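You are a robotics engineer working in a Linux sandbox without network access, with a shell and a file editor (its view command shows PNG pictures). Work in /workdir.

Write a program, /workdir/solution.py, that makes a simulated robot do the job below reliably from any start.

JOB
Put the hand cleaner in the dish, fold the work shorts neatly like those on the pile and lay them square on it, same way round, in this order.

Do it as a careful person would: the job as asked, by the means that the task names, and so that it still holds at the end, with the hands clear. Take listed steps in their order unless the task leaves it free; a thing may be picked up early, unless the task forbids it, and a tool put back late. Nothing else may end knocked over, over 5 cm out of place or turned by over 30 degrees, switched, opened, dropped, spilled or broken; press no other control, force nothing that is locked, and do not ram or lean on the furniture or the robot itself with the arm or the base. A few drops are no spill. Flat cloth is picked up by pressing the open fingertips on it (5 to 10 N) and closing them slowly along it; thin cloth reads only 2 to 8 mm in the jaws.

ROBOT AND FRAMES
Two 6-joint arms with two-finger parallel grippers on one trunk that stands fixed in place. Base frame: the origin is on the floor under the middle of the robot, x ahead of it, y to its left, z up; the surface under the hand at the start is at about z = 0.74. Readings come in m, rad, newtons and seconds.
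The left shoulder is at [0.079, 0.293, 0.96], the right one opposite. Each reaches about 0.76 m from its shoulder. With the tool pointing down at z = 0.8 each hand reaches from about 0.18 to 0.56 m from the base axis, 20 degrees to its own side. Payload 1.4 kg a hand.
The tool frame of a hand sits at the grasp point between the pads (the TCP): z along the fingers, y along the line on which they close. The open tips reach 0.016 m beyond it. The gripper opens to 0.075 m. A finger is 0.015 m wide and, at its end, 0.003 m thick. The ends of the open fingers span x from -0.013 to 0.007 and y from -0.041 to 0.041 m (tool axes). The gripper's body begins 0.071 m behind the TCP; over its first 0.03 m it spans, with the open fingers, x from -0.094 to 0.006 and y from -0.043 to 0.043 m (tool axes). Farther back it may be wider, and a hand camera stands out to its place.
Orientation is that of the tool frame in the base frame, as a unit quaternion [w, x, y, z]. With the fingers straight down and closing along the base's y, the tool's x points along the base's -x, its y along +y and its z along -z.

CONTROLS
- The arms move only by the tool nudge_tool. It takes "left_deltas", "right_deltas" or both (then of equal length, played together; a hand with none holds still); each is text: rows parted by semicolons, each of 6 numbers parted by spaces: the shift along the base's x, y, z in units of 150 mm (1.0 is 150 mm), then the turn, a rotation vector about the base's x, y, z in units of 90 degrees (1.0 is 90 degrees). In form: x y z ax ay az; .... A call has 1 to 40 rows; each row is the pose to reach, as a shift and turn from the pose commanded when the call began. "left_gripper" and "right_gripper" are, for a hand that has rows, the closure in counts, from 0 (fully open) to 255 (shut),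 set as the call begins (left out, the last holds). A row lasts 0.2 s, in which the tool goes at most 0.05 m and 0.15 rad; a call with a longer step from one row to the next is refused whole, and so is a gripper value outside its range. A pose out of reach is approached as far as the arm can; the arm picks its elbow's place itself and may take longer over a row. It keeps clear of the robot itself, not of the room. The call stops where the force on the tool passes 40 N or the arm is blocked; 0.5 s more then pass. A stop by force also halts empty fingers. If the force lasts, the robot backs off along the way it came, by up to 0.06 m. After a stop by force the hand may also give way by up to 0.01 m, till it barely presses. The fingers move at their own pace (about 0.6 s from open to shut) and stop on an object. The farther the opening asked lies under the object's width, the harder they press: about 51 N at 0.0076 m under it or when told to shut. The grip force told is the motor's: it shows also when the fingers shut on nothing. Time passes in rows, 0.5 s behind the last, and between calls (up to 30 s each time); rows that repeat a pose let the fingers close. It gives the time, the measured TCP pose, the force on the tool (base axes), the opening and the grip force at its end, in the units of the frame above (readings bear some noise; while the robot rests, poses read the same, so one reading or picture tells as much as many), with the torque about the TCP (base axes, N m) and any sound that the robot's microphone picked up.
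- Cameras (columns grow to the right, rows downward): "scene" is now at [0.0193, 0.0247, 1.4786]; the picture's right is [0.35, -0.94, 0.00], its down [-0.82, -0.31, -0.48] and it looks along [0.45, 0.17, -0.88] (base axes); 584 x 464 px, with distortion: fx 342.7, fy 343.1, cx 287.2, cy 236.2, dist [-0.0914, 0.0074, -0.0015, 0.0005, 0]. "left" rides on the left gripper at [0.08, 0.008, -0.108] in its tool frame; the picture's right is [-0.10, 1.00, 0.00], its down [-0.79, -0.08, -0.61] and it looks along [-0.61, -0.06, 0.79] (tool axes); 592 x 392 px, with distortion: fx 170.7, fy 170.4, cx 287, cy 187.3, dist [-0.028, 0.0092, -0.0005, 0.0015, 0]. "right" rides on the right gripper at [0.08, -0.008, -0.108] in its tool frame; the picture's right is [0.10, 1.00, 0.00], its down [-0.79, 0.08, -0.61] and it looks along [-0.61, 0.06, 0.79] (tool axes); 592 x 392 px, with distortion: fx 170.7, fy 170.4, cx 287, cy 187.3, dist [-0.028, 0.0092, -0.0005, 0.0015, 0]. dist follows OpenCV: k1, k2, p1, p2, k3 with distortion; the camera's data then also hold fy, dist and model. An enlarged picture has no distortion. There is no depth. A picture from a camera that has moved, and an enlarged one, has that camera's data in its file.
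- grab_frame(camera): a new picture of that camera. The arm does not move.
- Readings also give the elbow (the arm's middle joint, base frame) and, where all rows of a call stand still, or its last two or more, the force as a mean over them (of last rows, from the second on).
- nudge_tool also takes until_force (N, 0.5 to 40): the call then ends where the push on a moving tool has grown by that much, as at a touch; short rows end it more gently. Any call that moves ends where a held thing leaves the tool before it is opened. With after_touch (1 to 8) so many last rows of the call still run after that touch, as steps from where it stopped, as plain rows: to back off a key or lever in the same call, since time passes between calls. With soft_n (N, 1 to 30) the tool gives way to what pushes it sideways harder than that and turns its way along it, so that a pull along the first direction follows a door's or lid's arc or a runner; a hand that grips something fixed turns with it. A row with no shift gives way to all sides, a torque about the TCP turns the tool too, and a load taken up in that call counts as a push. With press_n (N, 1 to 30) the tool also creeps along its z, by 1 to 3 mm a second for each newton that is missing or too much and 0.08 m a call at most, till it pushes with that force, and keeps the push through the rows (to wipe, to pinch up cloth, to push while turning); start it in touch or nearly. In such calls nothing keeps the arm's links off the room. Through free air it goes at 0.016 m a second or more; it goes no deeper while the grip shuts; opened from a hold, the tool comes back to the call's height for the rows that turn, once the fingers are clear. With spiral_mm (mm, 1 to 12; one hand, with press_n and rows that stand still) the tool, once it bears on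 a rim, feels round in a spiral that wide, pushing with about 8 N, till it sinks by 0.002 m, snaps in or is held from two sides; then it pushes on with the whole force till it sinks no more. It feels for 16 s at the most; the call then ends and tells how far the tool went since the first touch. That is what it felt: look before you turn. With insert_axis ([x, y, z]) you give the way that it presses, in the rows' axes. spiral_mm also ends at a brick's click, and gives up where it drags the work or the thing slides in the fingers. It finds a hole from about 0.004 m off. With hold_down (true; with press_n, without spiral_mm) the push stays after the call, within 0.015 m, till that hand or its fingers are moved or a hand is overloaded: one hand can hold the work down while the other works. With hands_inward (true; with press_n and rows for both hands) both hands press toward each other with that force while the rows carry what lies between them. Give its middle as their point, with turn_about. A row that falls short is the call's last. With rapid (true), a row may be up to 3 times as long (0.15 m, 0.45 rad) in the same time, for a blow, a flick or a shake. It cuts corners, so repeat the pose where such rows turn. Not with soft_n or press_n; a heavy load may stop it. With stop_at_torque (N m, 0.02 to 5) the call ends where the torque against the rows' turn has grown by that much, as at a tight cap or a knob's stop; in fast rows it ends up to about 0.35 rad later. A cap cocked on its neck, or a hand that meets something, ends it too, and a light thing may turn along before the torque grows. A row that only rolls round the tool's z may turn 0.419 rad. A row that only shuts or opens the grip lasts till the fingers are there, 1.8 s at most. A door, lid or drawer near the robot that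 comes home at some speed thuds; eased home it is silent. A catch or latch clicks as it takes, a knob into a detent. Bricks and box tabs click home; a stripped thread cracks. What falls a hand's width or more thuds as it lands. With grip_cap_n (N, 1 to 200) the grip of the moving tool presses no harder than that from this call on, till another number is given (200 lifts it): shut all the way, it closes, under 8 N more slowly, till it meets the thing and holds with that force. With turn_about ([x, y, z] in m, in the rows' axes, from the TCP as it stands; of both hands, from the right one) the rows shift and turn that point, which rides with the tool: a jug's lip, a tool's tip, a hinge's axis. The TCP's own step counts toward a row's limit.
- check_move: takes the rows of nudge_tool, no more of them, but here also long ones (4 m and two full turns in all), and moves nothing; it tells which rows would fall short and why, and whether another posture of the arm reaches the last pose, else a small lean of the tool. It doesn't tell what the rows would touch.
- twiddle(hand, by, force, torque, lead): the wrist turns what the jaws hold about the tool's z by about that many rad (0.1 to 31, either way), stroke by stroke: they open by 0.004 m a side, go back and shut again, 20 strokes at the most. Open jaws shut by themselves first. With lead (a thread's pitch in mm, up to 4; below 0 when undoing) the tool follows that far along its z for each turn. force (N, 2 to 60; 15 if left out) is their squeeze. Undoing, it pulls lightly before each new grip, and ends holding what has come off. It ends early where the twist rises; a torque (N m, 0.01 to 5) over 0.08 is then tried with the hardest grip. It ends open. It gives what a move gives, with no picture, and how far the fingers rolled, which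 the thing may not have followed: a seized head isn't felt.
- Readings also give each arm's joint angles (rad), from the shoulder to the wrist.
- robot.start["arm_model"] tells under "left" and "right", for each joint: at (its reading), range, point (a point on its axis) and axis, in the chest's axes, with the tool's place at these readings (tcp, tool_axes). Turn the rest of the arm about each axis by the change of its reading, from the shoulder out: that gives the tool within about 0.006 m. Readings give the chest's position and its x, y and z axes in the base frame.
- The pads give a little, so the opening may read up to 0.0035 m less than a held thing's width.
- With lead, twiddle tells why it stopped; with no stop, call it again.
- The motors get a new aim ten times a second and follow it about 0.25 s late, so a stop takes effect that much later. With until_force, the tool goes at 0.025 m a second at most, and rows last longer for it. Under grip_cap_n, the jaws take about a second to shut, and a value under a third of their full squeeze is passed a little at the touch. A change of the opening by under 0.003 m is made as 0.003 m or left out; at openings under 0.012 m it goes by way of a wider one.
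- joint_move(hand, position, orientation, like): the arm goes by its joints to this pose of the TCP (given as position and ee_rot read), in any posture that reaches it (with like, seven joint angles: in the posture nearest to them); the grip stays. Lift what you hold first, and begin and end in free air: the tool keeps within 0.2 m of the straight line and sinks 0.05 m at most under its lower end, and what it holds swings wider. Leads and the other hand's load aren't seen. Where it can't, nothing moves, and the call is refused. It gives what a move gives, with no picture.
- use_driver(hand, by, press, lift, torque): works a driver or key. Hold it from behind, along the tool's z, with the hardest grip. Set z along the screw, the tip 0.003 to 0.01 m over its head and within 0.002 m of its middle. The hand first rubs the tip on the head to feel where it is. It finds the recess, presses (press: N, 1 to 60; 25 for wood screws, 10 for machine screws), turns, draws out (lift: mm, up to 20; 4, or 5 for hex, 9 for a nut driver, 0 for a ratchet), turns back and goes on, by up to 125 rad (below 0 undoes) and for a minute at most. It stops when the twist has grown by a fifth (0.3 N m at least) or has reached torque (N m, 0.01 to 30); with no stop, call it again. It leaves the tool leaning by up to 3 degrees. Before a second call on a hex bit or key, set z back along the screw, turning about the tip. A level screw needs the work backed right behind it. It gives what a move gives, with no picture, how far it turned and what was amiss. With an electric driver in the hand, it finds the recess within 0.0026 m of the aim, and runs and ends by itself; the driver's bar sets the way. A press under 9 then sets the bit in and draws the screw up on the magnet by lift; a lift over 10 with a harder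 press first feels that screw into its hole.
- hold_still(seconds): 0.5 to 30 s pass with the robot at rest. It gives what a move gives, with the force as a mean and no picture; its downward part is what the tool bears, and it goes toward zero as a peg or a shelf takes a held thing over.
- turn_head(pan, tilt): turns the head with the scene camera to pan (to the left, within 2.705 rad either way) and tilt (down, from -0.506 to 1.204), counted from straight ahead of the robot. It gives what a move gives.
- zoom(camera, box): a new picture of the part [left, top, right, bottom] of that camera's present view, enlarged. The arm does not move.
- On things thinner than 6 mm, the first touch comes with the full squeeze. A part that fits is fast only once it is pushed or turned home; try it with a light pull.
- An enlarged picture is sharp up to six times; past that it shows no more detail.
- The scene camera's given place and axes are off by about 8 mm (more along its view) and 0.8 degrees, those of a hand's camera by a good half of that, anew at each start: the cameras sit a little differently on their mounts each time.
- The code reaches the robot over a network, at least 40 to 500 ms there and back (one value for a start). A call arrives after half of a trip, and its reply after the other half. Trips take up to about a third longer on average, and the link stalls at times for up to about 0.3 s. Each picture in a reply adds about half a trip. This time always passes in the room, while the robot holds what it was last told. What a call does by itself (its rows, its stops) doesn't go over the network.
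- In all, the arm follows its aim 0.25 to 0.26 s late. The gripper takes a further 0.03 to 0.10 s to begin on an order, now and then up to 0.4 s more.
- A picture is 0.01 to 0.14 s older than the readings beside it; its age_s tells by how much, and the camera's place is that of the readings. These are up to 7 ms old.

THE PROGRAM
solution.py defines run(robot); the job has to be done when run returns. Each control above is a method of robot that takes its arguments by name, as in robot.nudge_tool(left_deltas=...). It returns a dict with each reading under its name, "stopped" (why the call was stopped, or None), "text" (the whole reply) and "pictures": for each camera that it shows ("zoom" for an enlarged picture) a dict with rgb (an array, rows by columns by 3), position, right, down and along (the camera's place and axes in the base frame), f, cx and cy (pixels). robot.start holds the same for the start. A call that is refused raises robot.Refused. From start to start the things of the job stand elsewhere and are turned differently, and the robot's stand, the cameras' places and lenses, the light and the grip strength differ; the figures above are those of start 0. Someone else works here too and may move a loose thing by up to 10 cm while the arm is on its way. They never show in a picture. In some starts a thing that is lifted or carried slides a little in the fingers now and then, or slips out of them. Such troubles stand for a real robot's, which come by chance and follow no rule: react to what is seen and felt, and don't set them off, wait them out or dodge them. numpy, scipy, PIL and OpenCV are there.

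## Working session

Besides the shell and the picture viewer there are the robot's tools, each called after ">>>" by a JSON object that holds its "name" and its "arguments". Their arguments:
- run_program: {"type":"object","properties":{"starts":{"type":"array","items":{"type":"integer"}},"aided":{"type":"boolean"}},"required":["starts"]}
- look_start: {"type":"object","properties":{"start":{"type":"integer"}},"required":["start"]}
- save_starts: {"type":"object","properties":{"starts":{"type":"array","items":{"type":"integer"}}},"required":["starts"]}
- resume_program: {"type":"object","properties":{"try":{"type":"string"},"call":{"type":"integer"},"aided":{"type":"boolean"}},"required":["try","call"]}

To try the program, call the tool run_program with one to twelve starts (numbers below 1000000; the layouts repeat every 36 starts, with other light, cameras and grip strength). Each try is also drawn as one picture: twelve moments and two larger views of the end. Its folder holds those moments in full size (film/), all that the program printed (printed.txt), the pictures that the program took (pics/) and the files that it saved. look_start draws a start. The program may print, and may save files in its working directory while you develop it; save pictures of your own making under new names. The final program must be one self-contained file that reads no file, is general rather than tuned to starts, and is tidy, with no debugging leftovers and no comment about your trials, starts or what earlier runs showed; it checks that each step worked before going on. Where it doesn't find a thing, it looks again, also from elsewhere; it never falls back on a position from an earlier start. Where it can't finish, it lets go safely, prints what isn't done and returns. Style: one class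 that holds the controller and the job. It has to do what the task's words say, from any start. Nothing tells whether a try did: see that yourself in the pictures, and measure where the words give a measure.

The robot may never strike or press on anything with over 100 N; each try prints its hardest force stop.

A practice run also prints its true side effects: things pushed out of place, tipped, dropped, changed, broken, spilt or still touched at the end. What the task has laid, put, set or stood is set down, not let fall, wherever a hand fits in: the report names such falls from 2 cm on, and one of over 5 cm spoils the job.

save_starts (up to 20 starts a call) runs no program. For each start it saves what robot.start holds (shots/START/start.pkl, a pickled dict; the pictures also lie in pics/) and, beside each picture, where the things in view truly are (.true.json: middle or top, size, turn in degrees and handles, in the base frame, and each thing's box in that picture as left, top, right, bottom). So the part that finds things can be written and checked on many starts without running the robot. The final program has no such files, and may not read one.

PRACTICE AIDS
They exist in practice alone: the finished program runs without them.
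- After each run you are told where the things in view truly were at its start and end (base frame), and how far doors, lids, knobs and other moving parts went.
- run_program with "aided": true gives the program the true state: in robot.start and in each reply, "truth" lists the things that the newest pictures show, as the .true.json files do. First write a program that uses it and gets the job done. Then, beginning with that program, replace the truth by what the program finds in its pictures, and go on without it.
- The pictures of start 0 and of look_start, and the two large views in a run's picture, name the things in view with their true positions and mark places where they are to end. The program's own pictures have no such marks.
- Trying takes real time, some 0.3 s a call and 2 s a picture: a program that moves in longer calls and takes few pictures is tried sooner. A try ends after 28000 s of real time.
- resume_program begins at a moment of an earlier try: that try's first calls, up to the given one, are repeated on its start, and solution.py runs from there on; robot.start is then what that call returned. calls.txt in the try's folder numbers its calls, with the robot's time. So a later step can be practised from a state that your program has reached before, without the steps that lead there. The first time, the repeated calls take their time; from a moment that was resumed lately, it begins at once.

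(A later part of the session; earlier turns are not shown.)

>>> {"name": "run_program", "arguments": {"starts": [21,17,20,24,3,35], "aided": true}}

```text
start 21: the program ran to its end; ended at 180 s after 112 calls; force stops 0; side effects: none; picture: runs/068_start21/film.png
truly, at the start (base frame, m): hand cleaner middle [0.312, -0.282, 0.798], turned -88.0 degrees; dish top [0.544, -0.154, 0.744], turned -107.0 degrees; blue work shorts middle [0.418, 0.19, 0.743], its own corners (two of the hem, then the upper outer ends) [[0.164, 0.494, 0.746], [0.197, -0.139, 0.746], [0.67, 0.004, 0.747], [0.649, 0.397, 0.751]], the middle of its top edge [0.66, 0.202, 0.742], 100% lying open; folded blue shorts middle [0.318, -0.326, 0.764], turned -87.0 degrees; folded blue shorts middle [0.299, -0.328, 0.748], turned -90.0 degrees; dish middle [0.544, -0.154, 0.75], turned -107.0 degrees
truly, at the end (base frame, m): hand cleaner middle [0.546, -0.151, 0.77], turned -33.0 degrees; dish top [0.544, -0.154, 0.744], turned -107.0 degrees; blue work shorts middle [0.298, -0.297, 0.782], its own corners (two of the hem, then the upper outer ends) [[0.386, -0.439, 0.773], [0.401, -0.453, 0.788], [0.454, -0.357, 0.775], [0.439, -0.356, 0.792]], the middle of its top edge [0.441, -0.165, 0.786], 30% lying open; folded blue shorts middle [0.318, -0.326, 0.764], turned -87.0 degrees; folded blue shorts middle [0.299, -0.328, 0.748], turned -90.0 degrees
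layout 21 jar True; [jar 29] pinch 7.8; rim 212 rim 194 rim 189
 HALF hem -9 30 waist -9 9 top 0.768 slid -4 0 0.9 seen yaw err -0.6; crease 5; [half 62]
 touch 205,-0.1 | 206,-0.0; press 207,0.1 | 208,0.4; shut 219,2.7 | 219,2.6; pinch 7.8 8.7; drawn 36 0 / 30 8 / -37 0 / -38 -2 / -38 -1; [held 73] [draped 83] band 287 11 at 59 -40 57 -264; band 279 3 at 50 -41 40 -263; band 270 0 at 40 -41 28 -263; [square 98] !99 lB; RESULT hems 201 -274 / 215 -289 waists 258 -194 / 273 -196 neck 270 -4 top 0.802 m 214
Done.

start 17: the program ran to its end; ended at 146 s after 107 calls; force stops 0; side effects: none; picture: runs/068_start17/film.png
truly, at the start (base frame, m): hand cleaner middle [0.374, -0.354, 0.798], turned -91.0 degrees; dish top [0.623, -0.23, 0.744], turned -93.0 degrees; blue work shorts middle [0.468, 0.14, 0.743], its own corners (two of the hem, then the upper outer ends) [[0.214, 0.444, 0.746], [0.247, -0.189, 0.746], [0.72, -0.046, 0.747], [0.699, 0.347, 0.751]], the middle of its top edge [0.71, 0.152, 0.742], 100% lying open; folded blue shorts middle [0.378, -0.398, 0.764], turned -90.0 degrees; folded blue shorts middle [0.358, -0.4, 0.748], turned -92.0 degrees
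truly, at the end (base frame, m): hand cleaner middle [0.621, -0.229, 0.77], turned -49.0 degrees; dish top [0.623, -0.23, 0.744], turned -93.0 degrees; blue work shorts middle [0.36, -0.37, 0.781], its own corners (two of the hem, then the upper outer ends) [[0.423, -0.541, 0.774], [0.471, -0.517, 0.771], [0.516, -0.424, 0.776], [0.506, -0.423, 0.792]], the middle of its top edge [0.505, -0.234, 0.789], 32% lying open; folded blue shorts middle [0.377, -0.398, 0.764], turned -90.0 degrees; folded blue shorts middle [0.358, -0.4, 0.748], turned -92.0 degrees
layout 17 jar True; [jar 26] pinch 3.6; rim 202 rim 187
 HALF hem 13 -2 waist -2 4 top 0.771 slid -13 -4 1.5 seen yaw err -0.7; crease 2; [half 56]
 touch 206,0.2 | 208,0.2; press 205,0.2 | 210,0.5; shut 217,2.7 | 220,2.5; pinch 8.0 6.3; drawn 35 -4 / 31 2 / -36 6 / -36 5 / -39 4; [held 67] [draped 77] band 297 -1 at 58 -42 57 -261; band 279 3 at 40 -37 35 -256; band 272 1 at 31 -35 23 -254; [square 93] RESULT hems 184 -301 / 232 -277 waists 267 -183 / 277 -184 neck 266 6 top 0.8 m 220
Done.

start 20: the program ran to its end; ended at 163 s after 105 calls; force stops 0; side effects: none; picture: runs/068_start20/film.png
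truly, at the start (base frame, m): hand cleaner middle [0.306, -0.284, 0.798], turned -89.0 degrees; dish top [0.612, -0.126, 0.744], turned -100.0 degrees; blue work shorts middle [0.418, 0.24, 0.743], its own corners (two of the hem, then the upper outer ends) [[0.164, 0.544, 0.746], [0.197, -0.089, 0.746], [0.67, 0.054, 0.747], [0.649, 0.447, 0.751]], the middle of its top edge [0.66, 0.252, 0.742], 100% lying open; folded blue shorts middle [0.311, -0.328, 0.764], turned -88.0 degrees; folded blue shorts middle [0.291, -0.331, 0.748], turned -91.0 degrees; dish middle [0.612, -0.126, 0.75], turned -100.0 degrees
truly, at the end (base frame, m): hand cleaner middle [0.606, -0.126, 0.77], turned -20.0 degrees; dish top [0.612, -0.126, 0.744], turned -100.0 degrees; blue work shorts middle [0.296, -0.315, 0.781], its own corners (two of the hem, then the upper outer ends) [[0.323, -0.5, 0.767], [0.342, -0.5, 0.775], [0.459, -0.382, 0.777], [0.448, -0.371, 0.799]], the middle of its top edge [0.463, -0.19, 0.781], 32% lying open
layout 20 jar True; [jar 26] pinch 3.7; rim 211 rim 189
 HALF hem 0 7 waist -5 6 top 0.768 slid -6 -2 1.2 seen yaw err -1.2; crease 0; [half 56]
 touch 205,0.2 | 206,-0.7; press 206,0.3 | 208,-0.4; shut 216,2.7 | 216,0.8; pinch 7.9 9.0; drawn 36 2 / 36 5 / -37 9 / -38 7 / -41 8; [held 65] [draped 75] band 303 -34 at 61 -46 59 -236; !92 lB; !93 lB; [square 93] RESULT hems 145 -330 / 164 -331 waists 274 -206 / 285 -217 neck 296 -25 top 0.819 m 182
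Done.

start 24: the program ran to its end; ended at 161 s after 101 calls; force stops 0; side effects: none; picture: runs/068_start24/film.png
truly, at the start (base frame, m): hand cleaner middle [0.425, -0.244, 0.798], turned -89.0 degrees; dish top [0.691, -0.246, 0.744], turned -118.0 degrees; blue work shorts middle [0.518, 0.24, 0.743], its own corners (two of the hem, then the upper outer ends) [[0.264, 0.544, 0.746], [0.297, -0.089, 0.746], [0.77, 0.054, 0.747], [0.749, 0.446, 0.751]], the middle of its top edge [0.76, 0.252, 0.742], 100% lying open; folded blue shorts middle [0.43, -0.287, 0.764], turned -87.0 degrees; folded blue shorts middle [0.411, -0.289, 0.748], turned -90.0 degrees
truly, at the end (base frame, m): hand cleaner middle [0.687, -0.249, 0.77], turned -90.0 degrees; dish top [0.691, -0.246, 0.744], turned -118.0 degrees; blue work shorts middle [0.406, -0.27, 0.781], its own corners (two of the hem, then the upper outer ends) [[0.442, -0.441, 0.773], [0.491, -0.441, 0.777], [0.57, -0.314, 0.776], [0.563, -0.308, 0.792]], the middle of its top edge [0.55, -0.122, 0.789], 32% lying open
layout 24 jar True; [jar 26] pinch 4.0; rim 199 rim 191
 HALF hem 18 -4 waist 1 9 top 0.766 slid -5 -1 1.0 seen yaw err -0.4; crease 2; [half 58]
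 touch 209,0.8 | 205,-0.2; press 209,0.8 | 205,-0.3; shut 223,3.6 | 221,2.7; pinch 7.8 8.2; drawn 28 6 / 28 7 / -29 9 / -32 8 / -37 7; [held 69] [draped 79] band 292 -10 at 59 -43 56 -256; band 275 -1 at 40 -34 38 -247; [square 89] RESULT hems 143 -312 / 192 -315 waists 271 -186 / 277 -192 neck 267 0 top 0.801 m 200
Done.

start 3: the program ran to its end; ended at 173 s after 105 calls; force stops 0; side effects: none; picture: runs/068_start3/film.png
truly, at the start (base frame, m): hand cleaner middle [0.367, -0.229, 0.798], turned -87.0 degrees; dish top [0.697, -0.221, 0.744], turned -113.0 degrees; blue work shorts middle [0.468, 0.24, 0.743], its own corners (two of the hem, then the upper outer ends) [[0.214, 0.544, 0.746], [0.247, -0.089, 0.746], [0.72, 0.054, 0.747], [0.699, 0.447, 0.751]], the middle of its top edge [0.71, 0.252, 0.742], 100% lying open; folded blue shorts middle [0.373, -0.272, 0.764], turned -86.0 degrees; folded blue shorts middle [0.355, -0.273, 0.748], turned -88.0 degrees
truly, at the end (base frame, m): hand cleaner middle [0.696, -0.224, 0.77], turned -69.0 degrees; dish top [0.697, -0.221, 0.744], turned -113.0 degrees; blue work shorts middle [0.365, -0.248, 0.782], its own corners (two of the hem, then the upper outer ends) [[0.451, -0.388, 0.773], [0.487, -0.383, 0.769], [0.516, -0.295, 0.772], [0.506, -0.302, 0.793]], the middle of its top edge [0.493, -0.11, 0.79], 30% lying open; folded blue shorts middle [0.373, -0.272, 0.764], turned -86.0 degrees
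layout 3 jar True; [jar 28] pinch 3.5; rim 207 rim 189
 HALF hem 2 2 waist -4 2 top 0.767 slid -3 1 0.9 seen yaw err 0.2; crease 4; [half 59]
 touch 204,-0.1 | 208,-0.2; press 204,-0.1 | 210,0.3; shut 216,2.5 | 222,2.7; pinch 7.7 6.7; drawn 28 8 / 19 13 / -31 9 / -37 3 / -42 5; [held 71] [draped 81] band 295 -24 at 59 -43 57 -266; band 273 -7 at 36 -29 38 -253; [square 93] RESULT hems 209 -279 / 245 -277 waists 270 -197 / 280 -191 neck 270 -5 top 0.803 m 225
Done.

start 35: the program ran to its end; ended at 177 s after 105 calls; force stops 0; side effects: none; picture: runs/068_start35/film.png
truly, at the start (base frame, m): hand cleaner middle [0.429, -0.266, 0.798], turned -93.0 degrees; dish top [0.758, -0.185, 0.744], turned -57.0 degrees; blue work shorts middle [0.518, 0.24, 0.743], its own corners (two of the hem, then the upper outer ends) [[0.264, 0.544, 0.746], [0.297, -0.089, 0.746], [0.77, 0.054, 0.747], [0.749, 0.446, 0.751]], the middle of its top edge [0.76, 0.252, 0.742], 100% lying open; folded blue shorts middle [0.431, -0.309, 0.764], turned -92.0 degrees; folded blue shorts middle [0.411, -0.308, 0.748], turned -94.0 degrees
truly, at the end (base frame, m): hand cleaner middle [0.758, -0.185, 0.77], turned -90.0 degrees; dish top [0.758, -0.185, 0.744], turned -57.0 degrees; blue work shorts middle [0.415, -0.275, 0.781], its own corners (two of the hem, then the upper outer ends) [[0.467, -0.438, 0.773], [0.496, -0.459, 0.774], [0.562, -0.343, 0.778], [0.553, -0.33, 0.795]], the middle of its top edge [0.565, -0.146, 0.782], 31% lying open; folded blue shorts middle [0.431, -0.309, 0.764], turned -92.0 degrees
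layout 35 jar True; [jar 28] pinch 3.7; rim 201 rim 196
 HALF hem 12 12 waist 0 16 top 0.773 slid -10 -1 1.5 seen yaw err -1.9; crease 1; [half 60]
 touch 206,0.3 | 207,0.0; press 207,0.5 | 209,0.3; shut 221,3.4 | 216,1.8; pinch 8.8 8.8; drawn 30 8 / 29 4 / -31 7 / -32 6 / -38 7; [held 70] [draped 80] band 295 -7 at 59 -40 56 -245; band 272 6 at 38 -36 34 -239; [square 93] RESULT hems 179 -286 / 209 -306 waists 262 -175 / 271 -187 neck 267 10 top 0.802 m 212
Done.
```

```bash
cd /workdir; ls; wc -l src/*.py; cat src/1_core.py
```

```text
__pycache__
dev
pics
runs
shots
solution.py
src
start0
  252 src/1_core.py
  287 src/2_vision.py
  311 src/3_cloth.py
  102 src/4_jar.py
   31 src/5_run.py
    4 src/9_main.py
  987 total
"""Put the hand cleaner in the dish, then fold the work shorts and lay them on the pile."""
import re

import cv2
import numpy as np
from scipy import ndimage, optimize
from scipy.spatial.transform import Rotation

HANDS = ("left", "right")
UP = np.array([0.0, 0.0, 1.0])
RING = np.array([[np.cos(angle), np.sin(angle), 0] for angle in np.radians(np.arange(0, 360, 15))])
JOINTS = [0, 1, 3, 4, 5, 6]     # the entries of the joint readings that move
TIP = 0.016                     # from the TCP to the fingertips
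WIDE = 0.075                    # the widest opening

TABLE = 0.74
CLOTH_TOP = TABLE + 0.004
PILE_TOP = TABLE + 0.032
DISH_FLOOR, DISH_RIM = TABLE + 0.004, TABLE + 0.02
DISH_HALF = np.array([0.055, 0.05])
JAR_RADIUS, JAR_HEIGHT = 0.0265, 0.052
JAR_GRIP = 0.036                # the height above its foot at which the hand cleaner is held

# The left half of the flat shorts: (from the hem, from the centre line), crotch first.
HALF = np.array([[191, 0], [179, 12], [158, 18], [0, 35], [0, 317], [167, 303], [192, 287], [248, 281],
                 [300, 267], [348, 249], [398, 226], [445, 200], [485, 197], [481, 150], [481, 0]]) / 1000
OUTLINE = np.r_[HALF, HALF[-2:0:-1] * [1, -1]]
LENGTH = 0.481
FOLDED_LENGTH, FOLDED_WIDTH = 0.272, 0.317
HALVED_WAIST = 0.188            # the width of the waistband once the shorts are halved
FLIP_AT = 0.07                  # how far from the hem the left half is taken to be turned over
FOLD_AT = 0.205                 # how far from the hem the shorts are folded across
FOLD_ROLL = 0.012               # the width that the round of the lengthwise fold takes up
ONE_PLY, TWO_PLIES, FOUR_PLIES = 0.001, 0.0029, 0.0047      # the least openings of fingers that hold these

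# Top views of the table: the x of each row and the y of each column.
CELL = 0.002
GRID = np.dstack(np.meshgrid(np.arange(0.08, 0.96, CELL), np.arange(-0.70, 0.82, CELL), indexing="ij"))


class Job:
    """Controller and job. A pose is (fingertip place, tool axes); a frame is (x, y, yaw) on the table."""

    def __init__(self, robot):
        self.robot = robot
        self.state = robot.start
        self.arms = {hand: self.read_arm(robot.start, hand) for hand in HANDS}
        self.shift = {hand: np.zeros(3) for hand in HANDS}      # true fingertip place less the one read
        self.skew = {hand: np.eye(3) for hand in HANDS}         # true tool axes in those read
        self.mount = {hand: None for hand in HANDS}             # error of the hand camera's place, tool axes
        self.head_error = np.zeros(6)                           # turn and shift of the scene camera
        self.scene = None                                       # the last picture of the scene camera
        self.shorts = self.pile = self.dish = None              # two frames and a place
        self.shorts_mask = self.pile_mask = self.hidden = None  # top views
        self.landmarks = []
        self.crease = 0.0                                       # the v of the lengthwise fold in the shorts' frame
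        self.across = {}                                        # the hands' errors where they pinch the second fold
        self.grips = {}                                         # the (u, v) of the shorts that each hand holds
        for hand in HANDS:
            self.fit_mount(hand, self.prepare(robot.start["pictures"][hand]))

    # ---------------------------------------------------------------- geometry

    @staticmethod
    def turn(vector):
        return cv2.Rodrigues(np.array(vector, float))[0]

    @staticmethod
    def between(first, second):
        """The rotation vector that takes the first axes to the second."""
        return Rotation.from_matrix(second @ first.T).as_rotvec()

    @staticmethod
    def attitude(heading, pitch=0.0, lean=0.0):
        """Tool axes from degrees: fingers down, closing across the heading, then pitched along it and leant left."""
        return Rotation.from_euler("ZXY", [heading, lean, -pitch], degrees=True).as_matrix() @ np.diag([-1.0, 1, -1])

    @staticmethod
    def along(heading):
        return np.array([np.cos(np.radians(heading)), np.sin(np.radians(heading)), 0.0])

    def spot(self, frame, u, v, z):
        """The place that lies u along and v to the left in a frame."""
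        return np.array([frame[0], frame[1], z]) + u * self.along(frame[2]) + v * self.along(frame[2] + 90)

    def local(self, frame, points):
        """The (u, v) of places in a frame."""
        axes = np.array([self.along(frame[2])[:2], self.along(frame[2] + 90)[:2]])
        return (points[..., :2] - frame[:2]) @ axes.T

    def shifted(self, frame, u, v=0.0, turn=0.0):
        return np.r_[self.spot(frame, u, v, 0)[:2], frame[2] + turn]

    def bearing(self, hand, place):
        """Direction in degrees and distance of a place from an arm's base."""
        x, y = place[:2] - self.arms[hand]["point"][0, :2]
        return np.degrees(np.arctan2(y, x)), np.hypot(x, y)

    # -------------------------------------------------------------- kinematics

    @staticmethod
    def read_arm(start, hand):
        model, chest = start["arm_model"][hand], np.array(start["chest position"])
        arm = {key: np.array(model[key])[JOINTS] for key in ("at", "range", "point", "axis")}
        arm["point"] += chest
        arm["axis"] /= np.linalg.norm(arm["axis"], axis=1)[:, None]
        arm["range"] += [0.09, -0.09]
        arm["range"][2] = 0.7, 2.75     # the elbow stays short of stretched and of folded
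        arm["axes"] = Rotation.from_matrix(np.array(model["tool_axes"]).T).as_matrix()
        arm["tip"] = np.array(model["tcp"]) + chest + TIP * arm["axes"][:, 2]
        return arm

    def forward(self, hand, joints):
        """Fingertip place, tool axes and Jacobian at these joint angles."""
        arm = self.arms[hand]
        turn, shift, points, axes = np.eye(3), np.zeros(3), [], []
        for point, axis, change in zip(arm["point"], arm["axis"], joints - arm["at"]):
            points.append(turn @ point + shift)
            axes.append(turn @ axis)
            step = self.turn(axis * change)
            shift = shift + turn @ (point - step @ point)
            turn = turn @ step
        tip = turn @ arm["tip"] + shift
        return tip, turn @ arm["axes"], np.c_[np.cross(axes, tip - points), axes].T

    def nearest(self, hand, pose, joints):
        """The pose in reach that keeps the fingertips' place and gives up least of the attitude, and its joints."""
        low, high = self.arms[hand]["range"].T
        weight = np.array([50.0, 50, 50, 1, 1, 1])

        def errors(joints):
            tip, axes, _ = self.forward(hand, joints)
            return weight * np.r_[tip - pose[0], self.between(pose[1], axes)]

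        joints = optimize.least_squares(errors, np.clip(joints, low + 0.01, high - 0.01),
                                        lambda joints: weight[:, None] * self.forward(hand, joints)[2],
                                        (low, high), ftol=1e-5, xtol=1e-4, max_nfev=100).x
        return self.forward(hand, joints)[:2], joints

    # ------------------------------------------------------------------ motion

    def read_pose(self, hand):
        w, x, y, z = self.state[hand + "_ee_rot"]
        axes = Rotation.from_quat([x, y, z, w]).as_matrix()
        return np.array(self.state[hand + "_position"]) + TIP * axes[:, 2], axes

    def pose(self, hand):
        """Where the hand is believed to be: its readings with what its camera last showed of their error."""
        tip, axes = self.read_pose(hand)
        return tip + self.shift[hand], axes @ self.skew[hand]

    def opening(self, hand):
        return self.state[hand + "_opening"]

    def subdivide(self, paths, step, angle):
        """Paths of equal length, from their second pose on, in steps no longer than these."""
        rows = {hand: [] for hand in paths}
        for legs in zip(*(zip(path, path[1:]) for path in paths.values())):
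            turns = [self.between(a[1], b[1]) for a, b in legs]
            lengths = [np.linalg.norm(b[0] - a[0]) / step for a, b in legs]
            count = int(max(lengths + [np.linalg.norm(turn) / angle for turn in turns])) + 1
            for hand, (a, b), turn in zip(paths, legs, turns):
                rows[hand] += [(a[0] + t * (b[0] - a[0]), self.turn(t * turn) @ a[1])
                               for t in np.arange(1, count + 1) / count]
        return rows

    def feasible(self, hand, path):
        joints = np.array(self.state[hand + "_joint angles"])[JOINTS]
        poses = []
        for pose in path:
            pose, joints = self.nearest(hand, pose, joints)
            poses.append(pose)
        return poses

    def as_read(self, hand, pose):
        return pose[0] - self.shift[hand], pose[1] @ self.skew[hand].T

    def deltas(self, rows):
        """The rows of a call. They count from the pose that is read, so the arm's present sag is carried along."""
        texts = {}
        for hand, poses in rows.items():
            start, start_axes = self.read_pose(hand)
            deltas = [np.r_[(tip - start - TIP * (axes - start_axes)[:, 2]) / 0.15,
                            self.between(start_axes, axes) / (np.pi / 2)] for tip, axes in poses]
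            texts[hand + "_deltas"] = "; ".join(" ".join("%.5f" % v for v in row) for row in deltas)
        return texts

    def send(self, rows, opening=None, **options):
        if opening is not None:
            options.update({hand + "_gripper": int(255 * (1 - opening / WIDE)) for hand in rows})
        self.state = self.robot.nudge_tool(**self.deltas(rows), **options)

    def meets_body(self, goals):
        """Whether the robot's body is in the way of these poses, with a little room to spare."""
        rows = {hand: self.feasible(hand, [self.as_read(hand, (tip - [0.004, 0, 0], axes))])
                for hand, (tip, axes) in goals.items()}
        return "body" in self.robot.check_move(**self.deltas(rows))["text"]

    def move(self, goals, speed=0.22, opening=None):
        """Take the hands together through their poses (one, or a list), at m/s. True if they came through."""
        paths = {}
        for hand, goal in goals.items():
            poses = goal if isinstance(goal, list) else [goal]
            paths[hand] = [self.read_pose(hand)] + [self.as_read(hand, pose) for pose in poses]
        step = 0.2 * speed
        paths = {hand: self.feasible(hand, path) for hand, path in self.subdivide(paths, step, 0.14).items()}
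        for _ in range(6):
            rows = self.subdivide({hand: [self.read_pose(hand)] + path for hand, path in paths.items()}, 0.047, 0.147)
            self.send({hand: poses[:40] for hand, poses in rows.items()}, opening)
            if self.state["stopped"]:
                return False
            short = re.search(r"out of reach.*?row (\d+)", self.state["text"])
            paths = {hand: poses[int(short.group(1)) if short else 40:] for hand, poses in rows.items()}
            if not all(paths.values()):
                return not short
        return False

    def miss(self, hand, goal):
        """How far the hand is from the nearest pose in reach; a turn counts as the way of a point 0.12 m off."""
        goal = self.feasible(hand, [self.as_read(hand, goal)])[0]
        tip, axes = self.read_pose(hand)
        return max(np.linalg.norm(goal[0] - tip), 0.12 * np.linalg.norm(self.between(axes, goal[1])))

    def settle(self, goals, within=0.003):
        """Work off what friction and sag leave between the hands and their poses."""
        for _ in range(4):
            goals = {hand: goal for hand, goal in goals.items() if self.miss(hand, goal) > within}
            if not goals or not self.move(goals, 0.1):
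                break

    def stay(self, hands, rows, opening=None, **options):
        self.send({hand: [self.read_pose(hand)] * rows for hand in hands}, opening, **options)

    def rise(self, hands, height, speed=0.15, opening=None):
        return self.move({hand: (self.pose(hand)[0] + height * UP, self.pose(hand)[1]) for hand in hands},
                         speed, opening)

    def park(self, hands=HANDS):
        """Lift the hands out of the scene camera's way; one that the robot's body holds up first goes ahead."""
        for _ in range(3):
            goals = {}
            for hand in hands:
                side = 1 if hand == "left" else -1
                tip, axes = self.pose(hand)
                if tip[2] < 1.12 or side * tip[1] < 0.3:
                    first = np.array([np.clip(tip[0], 0.33, 0.55), tip[1], max(tip[2], 0.88)])
                    goals[hand] = [(first, axes), (np.array([0.38, 0.31 * side, 1.02]), self.attitude(0, 30)),
                                   (np.array([0.40, 0.35 * side, 1.2]), self.attitude(8 * side, 70))]
            if not goals or self.move(goals):
                return
            self.move({hand: (self.pose(hand)[0] + [0.05, 0, 0], self.pose(hand)[1]) for hand in goals}, 0.1)
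```

```bash
cd /workdir; cat src/3_cloth.py; cat src/5_run.py src/9_main.py
```

```text
    def survey(self):
        """Find the flat shorts and the pile, turning the head further where they don't show whole."""
        self.park()
        for pan, tilt in ((0.08, 1.1), (0.28, 1.1), (-0.12, 1.1), (0.1, 0.9)):
            self.state = self.robot.turn_head(pan=pan, tilt=tilt)
            if not self.grips:
                self.head_error = np.zeros(6)
            self.look()
            if self.find_flat_shorts() and self.find_pile():
                self.map_cloth(0)
                return True
        return False

    def cloth_has_moved(self):
        """Whether the scene camera now shows cloth where its last picture showed none."""
        before = ndimage.binary_dilation(self.blue(self.scene), iterations=4)
        return (self.blue(self.look()) & ~before).sum() > 500

    def sides(self, frame, mask, u):
        """The v of a mask's left and right rim at each u of a frame, and nan where it has none."""
        v = np.arange(0.4, -0.45, -CELL)
        inside = self.lookup(mask.astype(float), np.array([self.spot(frame, each, v[:, None], 0) for each in u])) > 0.5
        rims = np.array([v[inside.argmax(1)], v[::-1][inside[:, ::-1].argmax(1)]])
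        return np.where(inside.any(1), rims, np.nan)

    def find_waist_rims(self):
        """The v of the waistband's left and right end while the left half is being turned over, or None."""
        view = self.look()
        u, v = np.moveaxis(self.local(self.shorts, GRID), -1, 0)
        cloth = self.top_view(view, self.blue(view), CLOTH_TOP + 0.008) > 0.5
        parts = self.blobs(cloth & (u > 0.36) & (u < 0.55) & (np.abs(v + 0.08) < 0.2), 0.008 / CELL ** 2)
        if not parts:
            return None
        left, right = self.sides(self.shorts, parts[0], np.percentile(u[parts[0]], 95) - [0.02, 0.03]).mean(1)
        return (left, right) if 0.17 < left - right < 0.27 else None

    def find_halved_shorts(self):
        """Fit the lower half of the shorts anew, which slides but hardly turns, and find the crease near v = 0."""
        self.look()
        self.find_pile()
        self.map_cloth(0.012)
        if self.shorts_mask.sum() < 0.08 / CELL ** 2:
            return False
        points = self.land(self.scene["position"], self.cloth_edges(self.scene), CLOTH_TOP)
        points = points[self.lookup(self.landmarks[0][0], points) < 0.008]
        middle = self.local(self.shorts, GRID[self.shorts_mask]).mean(0)
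        frame = self.shifted(self.shorts, middle[0] - 0.227, middle[1] + 0.143)
        points = points[self.local(frame, points)[:, 1] < -0.14]
        for noise in (0.02, 0.002):
            frame = optimize.least_squares(
                lambda x: np.arcsinh(self.off_polygon(OUTLINE, self.local(x, points)) / noise), frame,
                x_scale=[0.01, 0.01, 1], loss="cauchy").x
        if abs(frame[2] - self.shorts[2]) < 5:
            frame = self.shifted(self.shifted(frame, FOLD_AT, -0.2, self.shorts[2] - frame[2]), -FOLD_AT, 0.2)
        u = np.arange(0.23, 0.44, 0.02)
        crease = self.sides(frame, self.shorts_mask, u)[0] + FOLD_ROLL
        if not np.all(np.abs(crease) < 0.06):
            return False
        self.shorts, self.crease = frame, np.polyval(np.polyfit(u, crease, 1), FOLD_AT)
        return True

    def find_waistband(self):
        """The (u, v) of the left corner of the waistband where it shows beyond the pile, or None."""
        view = self.look()
        u, v = self.local(self.pile, GRID[self.top_view(view, self.blue(view), PILE_TOP + 0.023) > 0.5]).T
        beyond = (u > FOLDED_LENGTH - 0.014) & (u < 0.38) & (v > -0.26) & (v < 0.1)
        return np.percentile([u[beyond], v[beyond]], 99, axis=1) if beyond.sum() > 40 else None

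    # ------------------------------------------------------------------- cloth

    @staticmethod
    def above(goals, height):
        return {hand: (tip + height * UP, axes) for hand, (tip, axes) in goals.items()}

    def approach(self, goals):
        """Bring the open hands from their parking places to above these poses."""
        paths = {}
        for hand, (tip, axes) in goals.items():
            side = 1 if hand == "left" else -1
            paths[hand] = [(tip + [0.03, 0.02 * side, 0.13], axes), (tip + 0.06 * UP, axes)]
            if self.pose(hand)[0][2] > 1.1:
                paths[hand].insert(0, (np.array([0.38, 0.32 * side, 1.0]), self.attitude(0, 25)))
        self.move(paths, opening=WIDE)

    def gauge(self, goals):
        """The errors of the hands' readings at these poses, as their cameras show them over the flat shorts."""
        self.approach(goals)
        for hand in goals:
            self.locate(hand)
        self.rise(goals, 0.06)
        return {hand: (self.shift[hand], self.skew[hand]) for hand in goals}

    def recall(self, errors):
        for hand, (shift, skew) in errors.items():
            self.shift[hand], self.skew[hand] = shift, skew

    def pinch(self, goals, opening, force):
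        """Press the open fingertips on the cloth, close them along it and lift it a little."""
        press = dict(press_n=force, insert_axis=[0, 0, -1])
        self.move(self.above(goals, 0.016), 0.12, opening)
        self.settle(self.above(goals, 0.014))
        self.grips.update({hand: self.local(self.shorts, self.pose(hand)[0]) for hand in goals})
        self.move(self.above(goals, -0.0012 * force), 0.04)
        self.stay(goals, 3, **press)
        self.stay(goals, 2, 0.0, grip_cap_n=200, **press)
        if min(self.state[hand + "_grip_force"] for hand in goals) < 25:
            self.stay(goals, 2, 0.0, grip_cap_n=45)
        self.rise(goals, 0.03, 0.1)

    def holds(self, hands, least=ONE_PLY):
        return all(self.opening(hand) > least for hand in hands)

    def let_go(self, hands):
        """Open the fingers a little, draw them out of the cloth lengthwise and lift them away from the robot."""
        self.stay(hands, 2, 0.028)
        poses = {hand: self.pose(hand) for hand in hands}
        self.move({hand: [(tip - 0.045 * axes[:, 2] + rise, axes) for rise in ([0, 0, 0], [0.04, 0, 0.04])]
                   for hand, (tip, axes) in poses.items()}, 0.12)

    def hem_pose(self, u, v, z, lean=30):
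        """A pose of the left hand over the leg: its camera clear of the robot, and leant as far as reach allows."""
        place = self.spot(self.shorts, u, v, z)
        lean = min(lean, np.interp(self.bearing("left", place)[1], [0.35, 0.58], [30, -21]))
        return place, self.attitude(self.shorts[2], np.interp(place[0], [0.2, 0.3], [-30, 0]), lean)

    def turn_over(self, start, end, errors):
        """Peel the left half over by its hem corner, low and in a bow towards the waist, so that this rolls along.

        The waist lags behind; drawing the corner back towards the robot brings it over as far as is wanted.
        """
        bow = [self.hem_pose(FLIP_AT + 0.1 * np.sin(angle), start * np.cos(angle),
                             TABLE + 0.017 + 0.075 * np.sin(angle), min(30, 38 * angle))
               for angle in np.radians([30, 45, 60, 90, 120, 140])]
        self.move({"left": bow}, 0.15)
        self.recall(errors)
        u, lower_rim = FLIP_AT + 0.018, None
        for _ in range(4):
            goal = {"left": self.hem_pose(u, end, TABLE + 0.06)}
            self.move(goal, 0.1)
            self.settle(goal, 0.005)
            rims = self.find_waist_rims()
            if rims is None:
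                lag = u - FLIP_AT + 0.012
            else:
                lower_rim = lower_rim or rims[1]
                lag = 2 * (rims[0] - lower_rim - HALVED_WAIST)
            if lag < 0.012 or not self.holds(["left"]):
                break
            u = max(u - min((lag - 0.006) / 1.3, 0.025), FLIP_AT - 0.04)
        self.unroll_hem(u, end)

    def unroll_hem(self, u, v):
        """Give the cloth slack, open the fingers a little and draw them off outwards, which lays the held edge flat."""
        slack = {"left": self.hem_pose(u, v + 0.015, TABLE + 0.027)}
        self.move(slack, 0.08)
        self.settle(slack, 0.005)
        self.stay(slack, 2, 0.028)
        self.move({"left": [self.hem_pose(u + ahead, v - out, TABLE + height) for ahead, out, height in (
            (0, 0.035, 0.038), (0, 0.052, 0.08), (0.05, 0.052, 0.11))]}, 0.08)

    def halve_shorts(self):
        """Lay the left half of the shorts on the right one."""
        for opening, least in ((0.05, TWO_PLIES), (0.056, ONE_PLY), (0.06, ONE_PLY), (0.06, ONE_PLY)):
            width = self.half_width(FLIP_AT)
            end = opening + 0.006 - width
            landing = self.gauge({"left": self.hem_pose(0.1, end, CLOTH_TOP + 0.01)})
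            self.shift["right"] = self.shift["left"]
            self.across = self.gauge(self.fold_grips())
            self.park(["right"])
            edge = self.sides(self.shorts, self.shorts_mask, [FLIP_AT])[0, 0]
            middle = (edge if abs(edge - width) > 0.004 else width) + 0.001 - opening / 2
            grip = {"left": (self.spot(self.shorts, FLIP_AT, middle, CLOTH_TOP), self.attitude(self.shorts[2]))}
            self.approach(grip)
            if not self.cloth_has_moved():
                self.locate("left")
                self.pinch(grip, opening, 12)
                if self.holds(grip, least):
                    self.turn_over(middle, end, landing)
                    self.park()
                    if self.find_halved_shorts():
                        return True
                else:
                    self.move(self.above(grip, 0.012), 0.1)
                    self.stay(grip, 2, opening)
                    self.rise(grip, 0.06)
            if not self.survey():
                break
        return False

    def fold_grips(self):
        """The poses in which the hands pinch the halved shorts where they are to be folded across."""
        left, right = max(self.crease, -0.005) - 0.04, max(0, 1.4 * self.crease - 0.006) - 0.258
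        left, right = (self.spot(self.shorts, FOLD_AT, v, CLOTH_TOP + 0.006) for v in (left, right))
        stretch = np.interp(self.bearing("right", right)[1], [0.53, 0.59], [0, -28])
        return {"left": (left, self.attitude(self.shorts[2] - 90, 8)),
                "right": (right, self.attitude(self.shorts[2] - 90, stretch))}

    def take_fold(self):
        """Pinch all plies of the halved shorts with both hands."""
        self.recall(self.across)
        for _ in range(4):
            goals = self.fold_grips()
            self.approach(goals)
            if not self.cloth_has_moved():
                break
            self.park()
            if not self.find_halved_shorts():
                return False
        for force in (12, 15, 18):
            self.pinch(goals, WIDE, force)
            self.rise(goals, 0.03, 0.1)
            goals = {hand: (tip + 0.006 * self.along(self.shorts[2] + 90) * (hand == "right"), axes)
                     for hand, (tip, axes) in goals.items() if not self.holds([hand], FOUR_PLIES)}
            if not goals:
                return True
            self.move(self.above(goals, 0.016), 0.1)
        return False

    def span(self, frame, z, lean, pitches):
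        """Poses in which the hands hold the fold along a frame's v axis: taut, but not pulling against each other."""
        way = self.pose("left")[0] - self.pose("right")[0]
        whole, present = self.grips["left"][1] - self.grips["right"][1] + 0.004, np.linalg.norm(way)
        pull = min(-way @ self.state["left_ft_force"], way @ self.state["right_ft_force"]) / present
        apart = np.clip(present + np.clip(0.001 * (5 - pull), -0.01, 0.004), whole - 0.04, whole)
        return {hand: (self.spot(frame, 0, self.grips["left"][1] - v, z), self.attitude(frame[2] - 90, pitch, lean))
                for hand, v, pitch in zip(HANDS, (0, apart), pitches)}

    def drape(self, target, pitch):
        """Lift the shorts till both ends hang from the fold, and lay them out on the pile from its far side."""
        start = self.shifted(self.shorts, np.mean([grip[0] for grip in self.grips.values()]))
        over = self.shifted(target, 0.18)
        far = np.clip(self.local(self.pile, self.dish)[0] - 0.1, 0.24, 0.28)
        way = [(start, 0.88, 10, 0), (start, 1.05, 45, 0), ((start + over) / 2, 1.05, 52, 0.5), (over, 1.05, 60, 1)]
        way += [(self.shifted(target, u), z, lean, 1) for u, z, lean in (
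            (far, 1.05, 70), (far, 1.05, 70), (far - 0.005, 1.015, 70), (0.21, 0.95, 55), (0.14, 0.878, 35),
            (0.09, 0.825, 15))]
        for frame, z, lean, share in way:
            pitches = 8 + share * (pitch - 8), share * np.interp(z, [0.8, 0.95], [10, 0])
            self.move(self.span(frame, z, lean, pitches), 0.15 if z > 1.04 else 0.1)
            if not self.holds(HANDS):
                return False
        return True

    def drag(self, frame, pitch):
        """Draw the fold to a frame just over the pile, the hands leant towards the robot as far as its body allows."""
        lean = self.lean_at(min(self.spot(frame, 0, self.grips[hand][1], 0)[0] for hand in HANDS))
        for _ in range(4):
            while lean > -20 and self.meets_body(self.span(frame, PILE_TOP + 0.025, lean, (pitch, 10))):
                lean -= 4
            goals = self.span(frame, PILE_TOP + 0.025, lean, (pitch, 10))
            if max(self.miss(hand, goal) for hand, goal in goals.items()) < 0.005:
                break
            if not self.move(goals, 0.06):
                return False
        return True

    @staticmethod
    def lean_at(x):
        """How far a hand low over the pile can lean towards the robot."""
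        return np.interp(x, [0.18, 0.205, 0.24, 0.29], [-18, -3, 15, 35])

    def square_up(self, target, pitch):
        """Draw the shorts towards the robot, and straight, till the waistband lies on the pile's far edge."""
        frame = self.shifted(target, 0.058)
        self.drag(frame, pitch)
        for step in range(4):
            corner = self.find_waistband()
            near = self.local(self.pile, self.spot(frame, 0, self.crease - FOLD_ROLL, 0))
            pull = near[0] - 0.04 if corner is None else corner[0] - FOLDED_LENGTH - 0.001
            pull = min(pull, 0.025, near[0] - 0.008)
            if pull < 0.005:
                break
            turn = aside = 0
            if step == 0 and pull > 0.012 and corner is not None and abs(corner[1] - near[1]) < 0.04:
                turn = np.clip(-0.5 * (corner[1] - near[1]) / 0.25, -pull / 0.3, pull / 0.3)
                aside = np.clip(-0.005 - (corner[1] + near[1]) / 2 - 0.125 * turn, -0.8 * pull, 0.8 * pull)
            frame = self.shifted(frame, -pull - 0.1 * turn, aside, np.degrees(turn))
            if not self.drag(frame, pitch):
                break

    def smooth_fold(self, pitch):
        """Let go, tip the crests that the fingers leave over towards the robot, and press them down."""
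        way, starts, ends = self.along(self.pile[2]), {}, {}
        for hand, tilt in zip(HANDS, (pitch, 10)):
            place = np.r_[self.pose(hand)[0][:2], PILE_TOP + 0.012] - 0.016 * way
            axes = self.attitude(self.pile[2] - 90, tilt, self.lean_at(place[0]) - 5)
            starts[hand], ends[hand] = (place + 0.035 * way + 0.03 * UP, axes), (place, axes)
        self.rise(HANDS, -0.008, 0.06)
        self.let_go(HANDS)
        self.move(self.above(starts, 0.02), 0.15, 0.004)
        self.settle(starts, 0.004)
        self.move(ends, 0.05)
        self.stay(HANDS, 4, press_n=8, insert_axis=[0, 0, -1])
        self.move({hand: (self.pose(hand)[0] + [0.008, 0, 0.07], self.pose(hand)[1]) for hand in HANDS}, 0.1)

    def stack_shorts(self):
        """Fold the halved shorts across and lay them on the pile."""
        if not self.take_fold():
            return False
        target = self.shifted(self.pile, 0, FOLD_ROLL - self.crease - 0.012)
        reach = self.bearing("left", self.spot(target, 0.05, self.grips["left"][1], 0))[1]
        pitch = np.interp(reach, [0.46, 0.6], [15, 36])
        if not self.drape(target, pitch):
            return False
        self.square_up(target, pitch)
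        self.smooth_fold(pitch)
        self.move({"left": (np.array([0.38, 0.1, 0.95]), self.attitude(-50, 20)),
                   "right": (self.pose("right")[0] + [0.08, 0.03, 0.08], self.attitude(-45, 10))})
        self.park()
        return True

    # --------------------------------------------------------------------- job

    def give_up(self):
        """Lower what the hands still hold to what lies under it, let go and take the hands clear."""
        hands = [hand for hand in HANDS if self.state[hand + "_grip_force"] > 10 and self.holds([hand])]
        goals = {hand: self.pose(hand) for hand in hands}
        for tip, _ in goals.values():
            tip[2] = min(tip[2], 0.025 + (PILE_TOP if self.lookup(self.distances(self.pile_mask), tip[None]) < 0.02 else TABLE))
        if hands:
            self.move(goals, 0.08)
            self.let_go(hands)
        self.park()

    def run(self):
        steps = [(self.put_jar_in_dish, "putting the hand cleaner in the dish"),
                 (self.halve_shorts, "folding the shorts lengthwise"),
                 (self.stack_shorts, "folding the shorts across and laying them on the pile")]
        while steps:
            try:
                if not steps[0][0]():
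                    break
            except self.robot.Refused as refusal:
                print("Refused:", refusal)
                break
            steps.pop(0)
        if steps:
            print("Not done: " + "; ".join(name for _, name in steps))
            self.give_up()
        else:
            print("Done.")


def run(robot):
    Job(robot).run()
```

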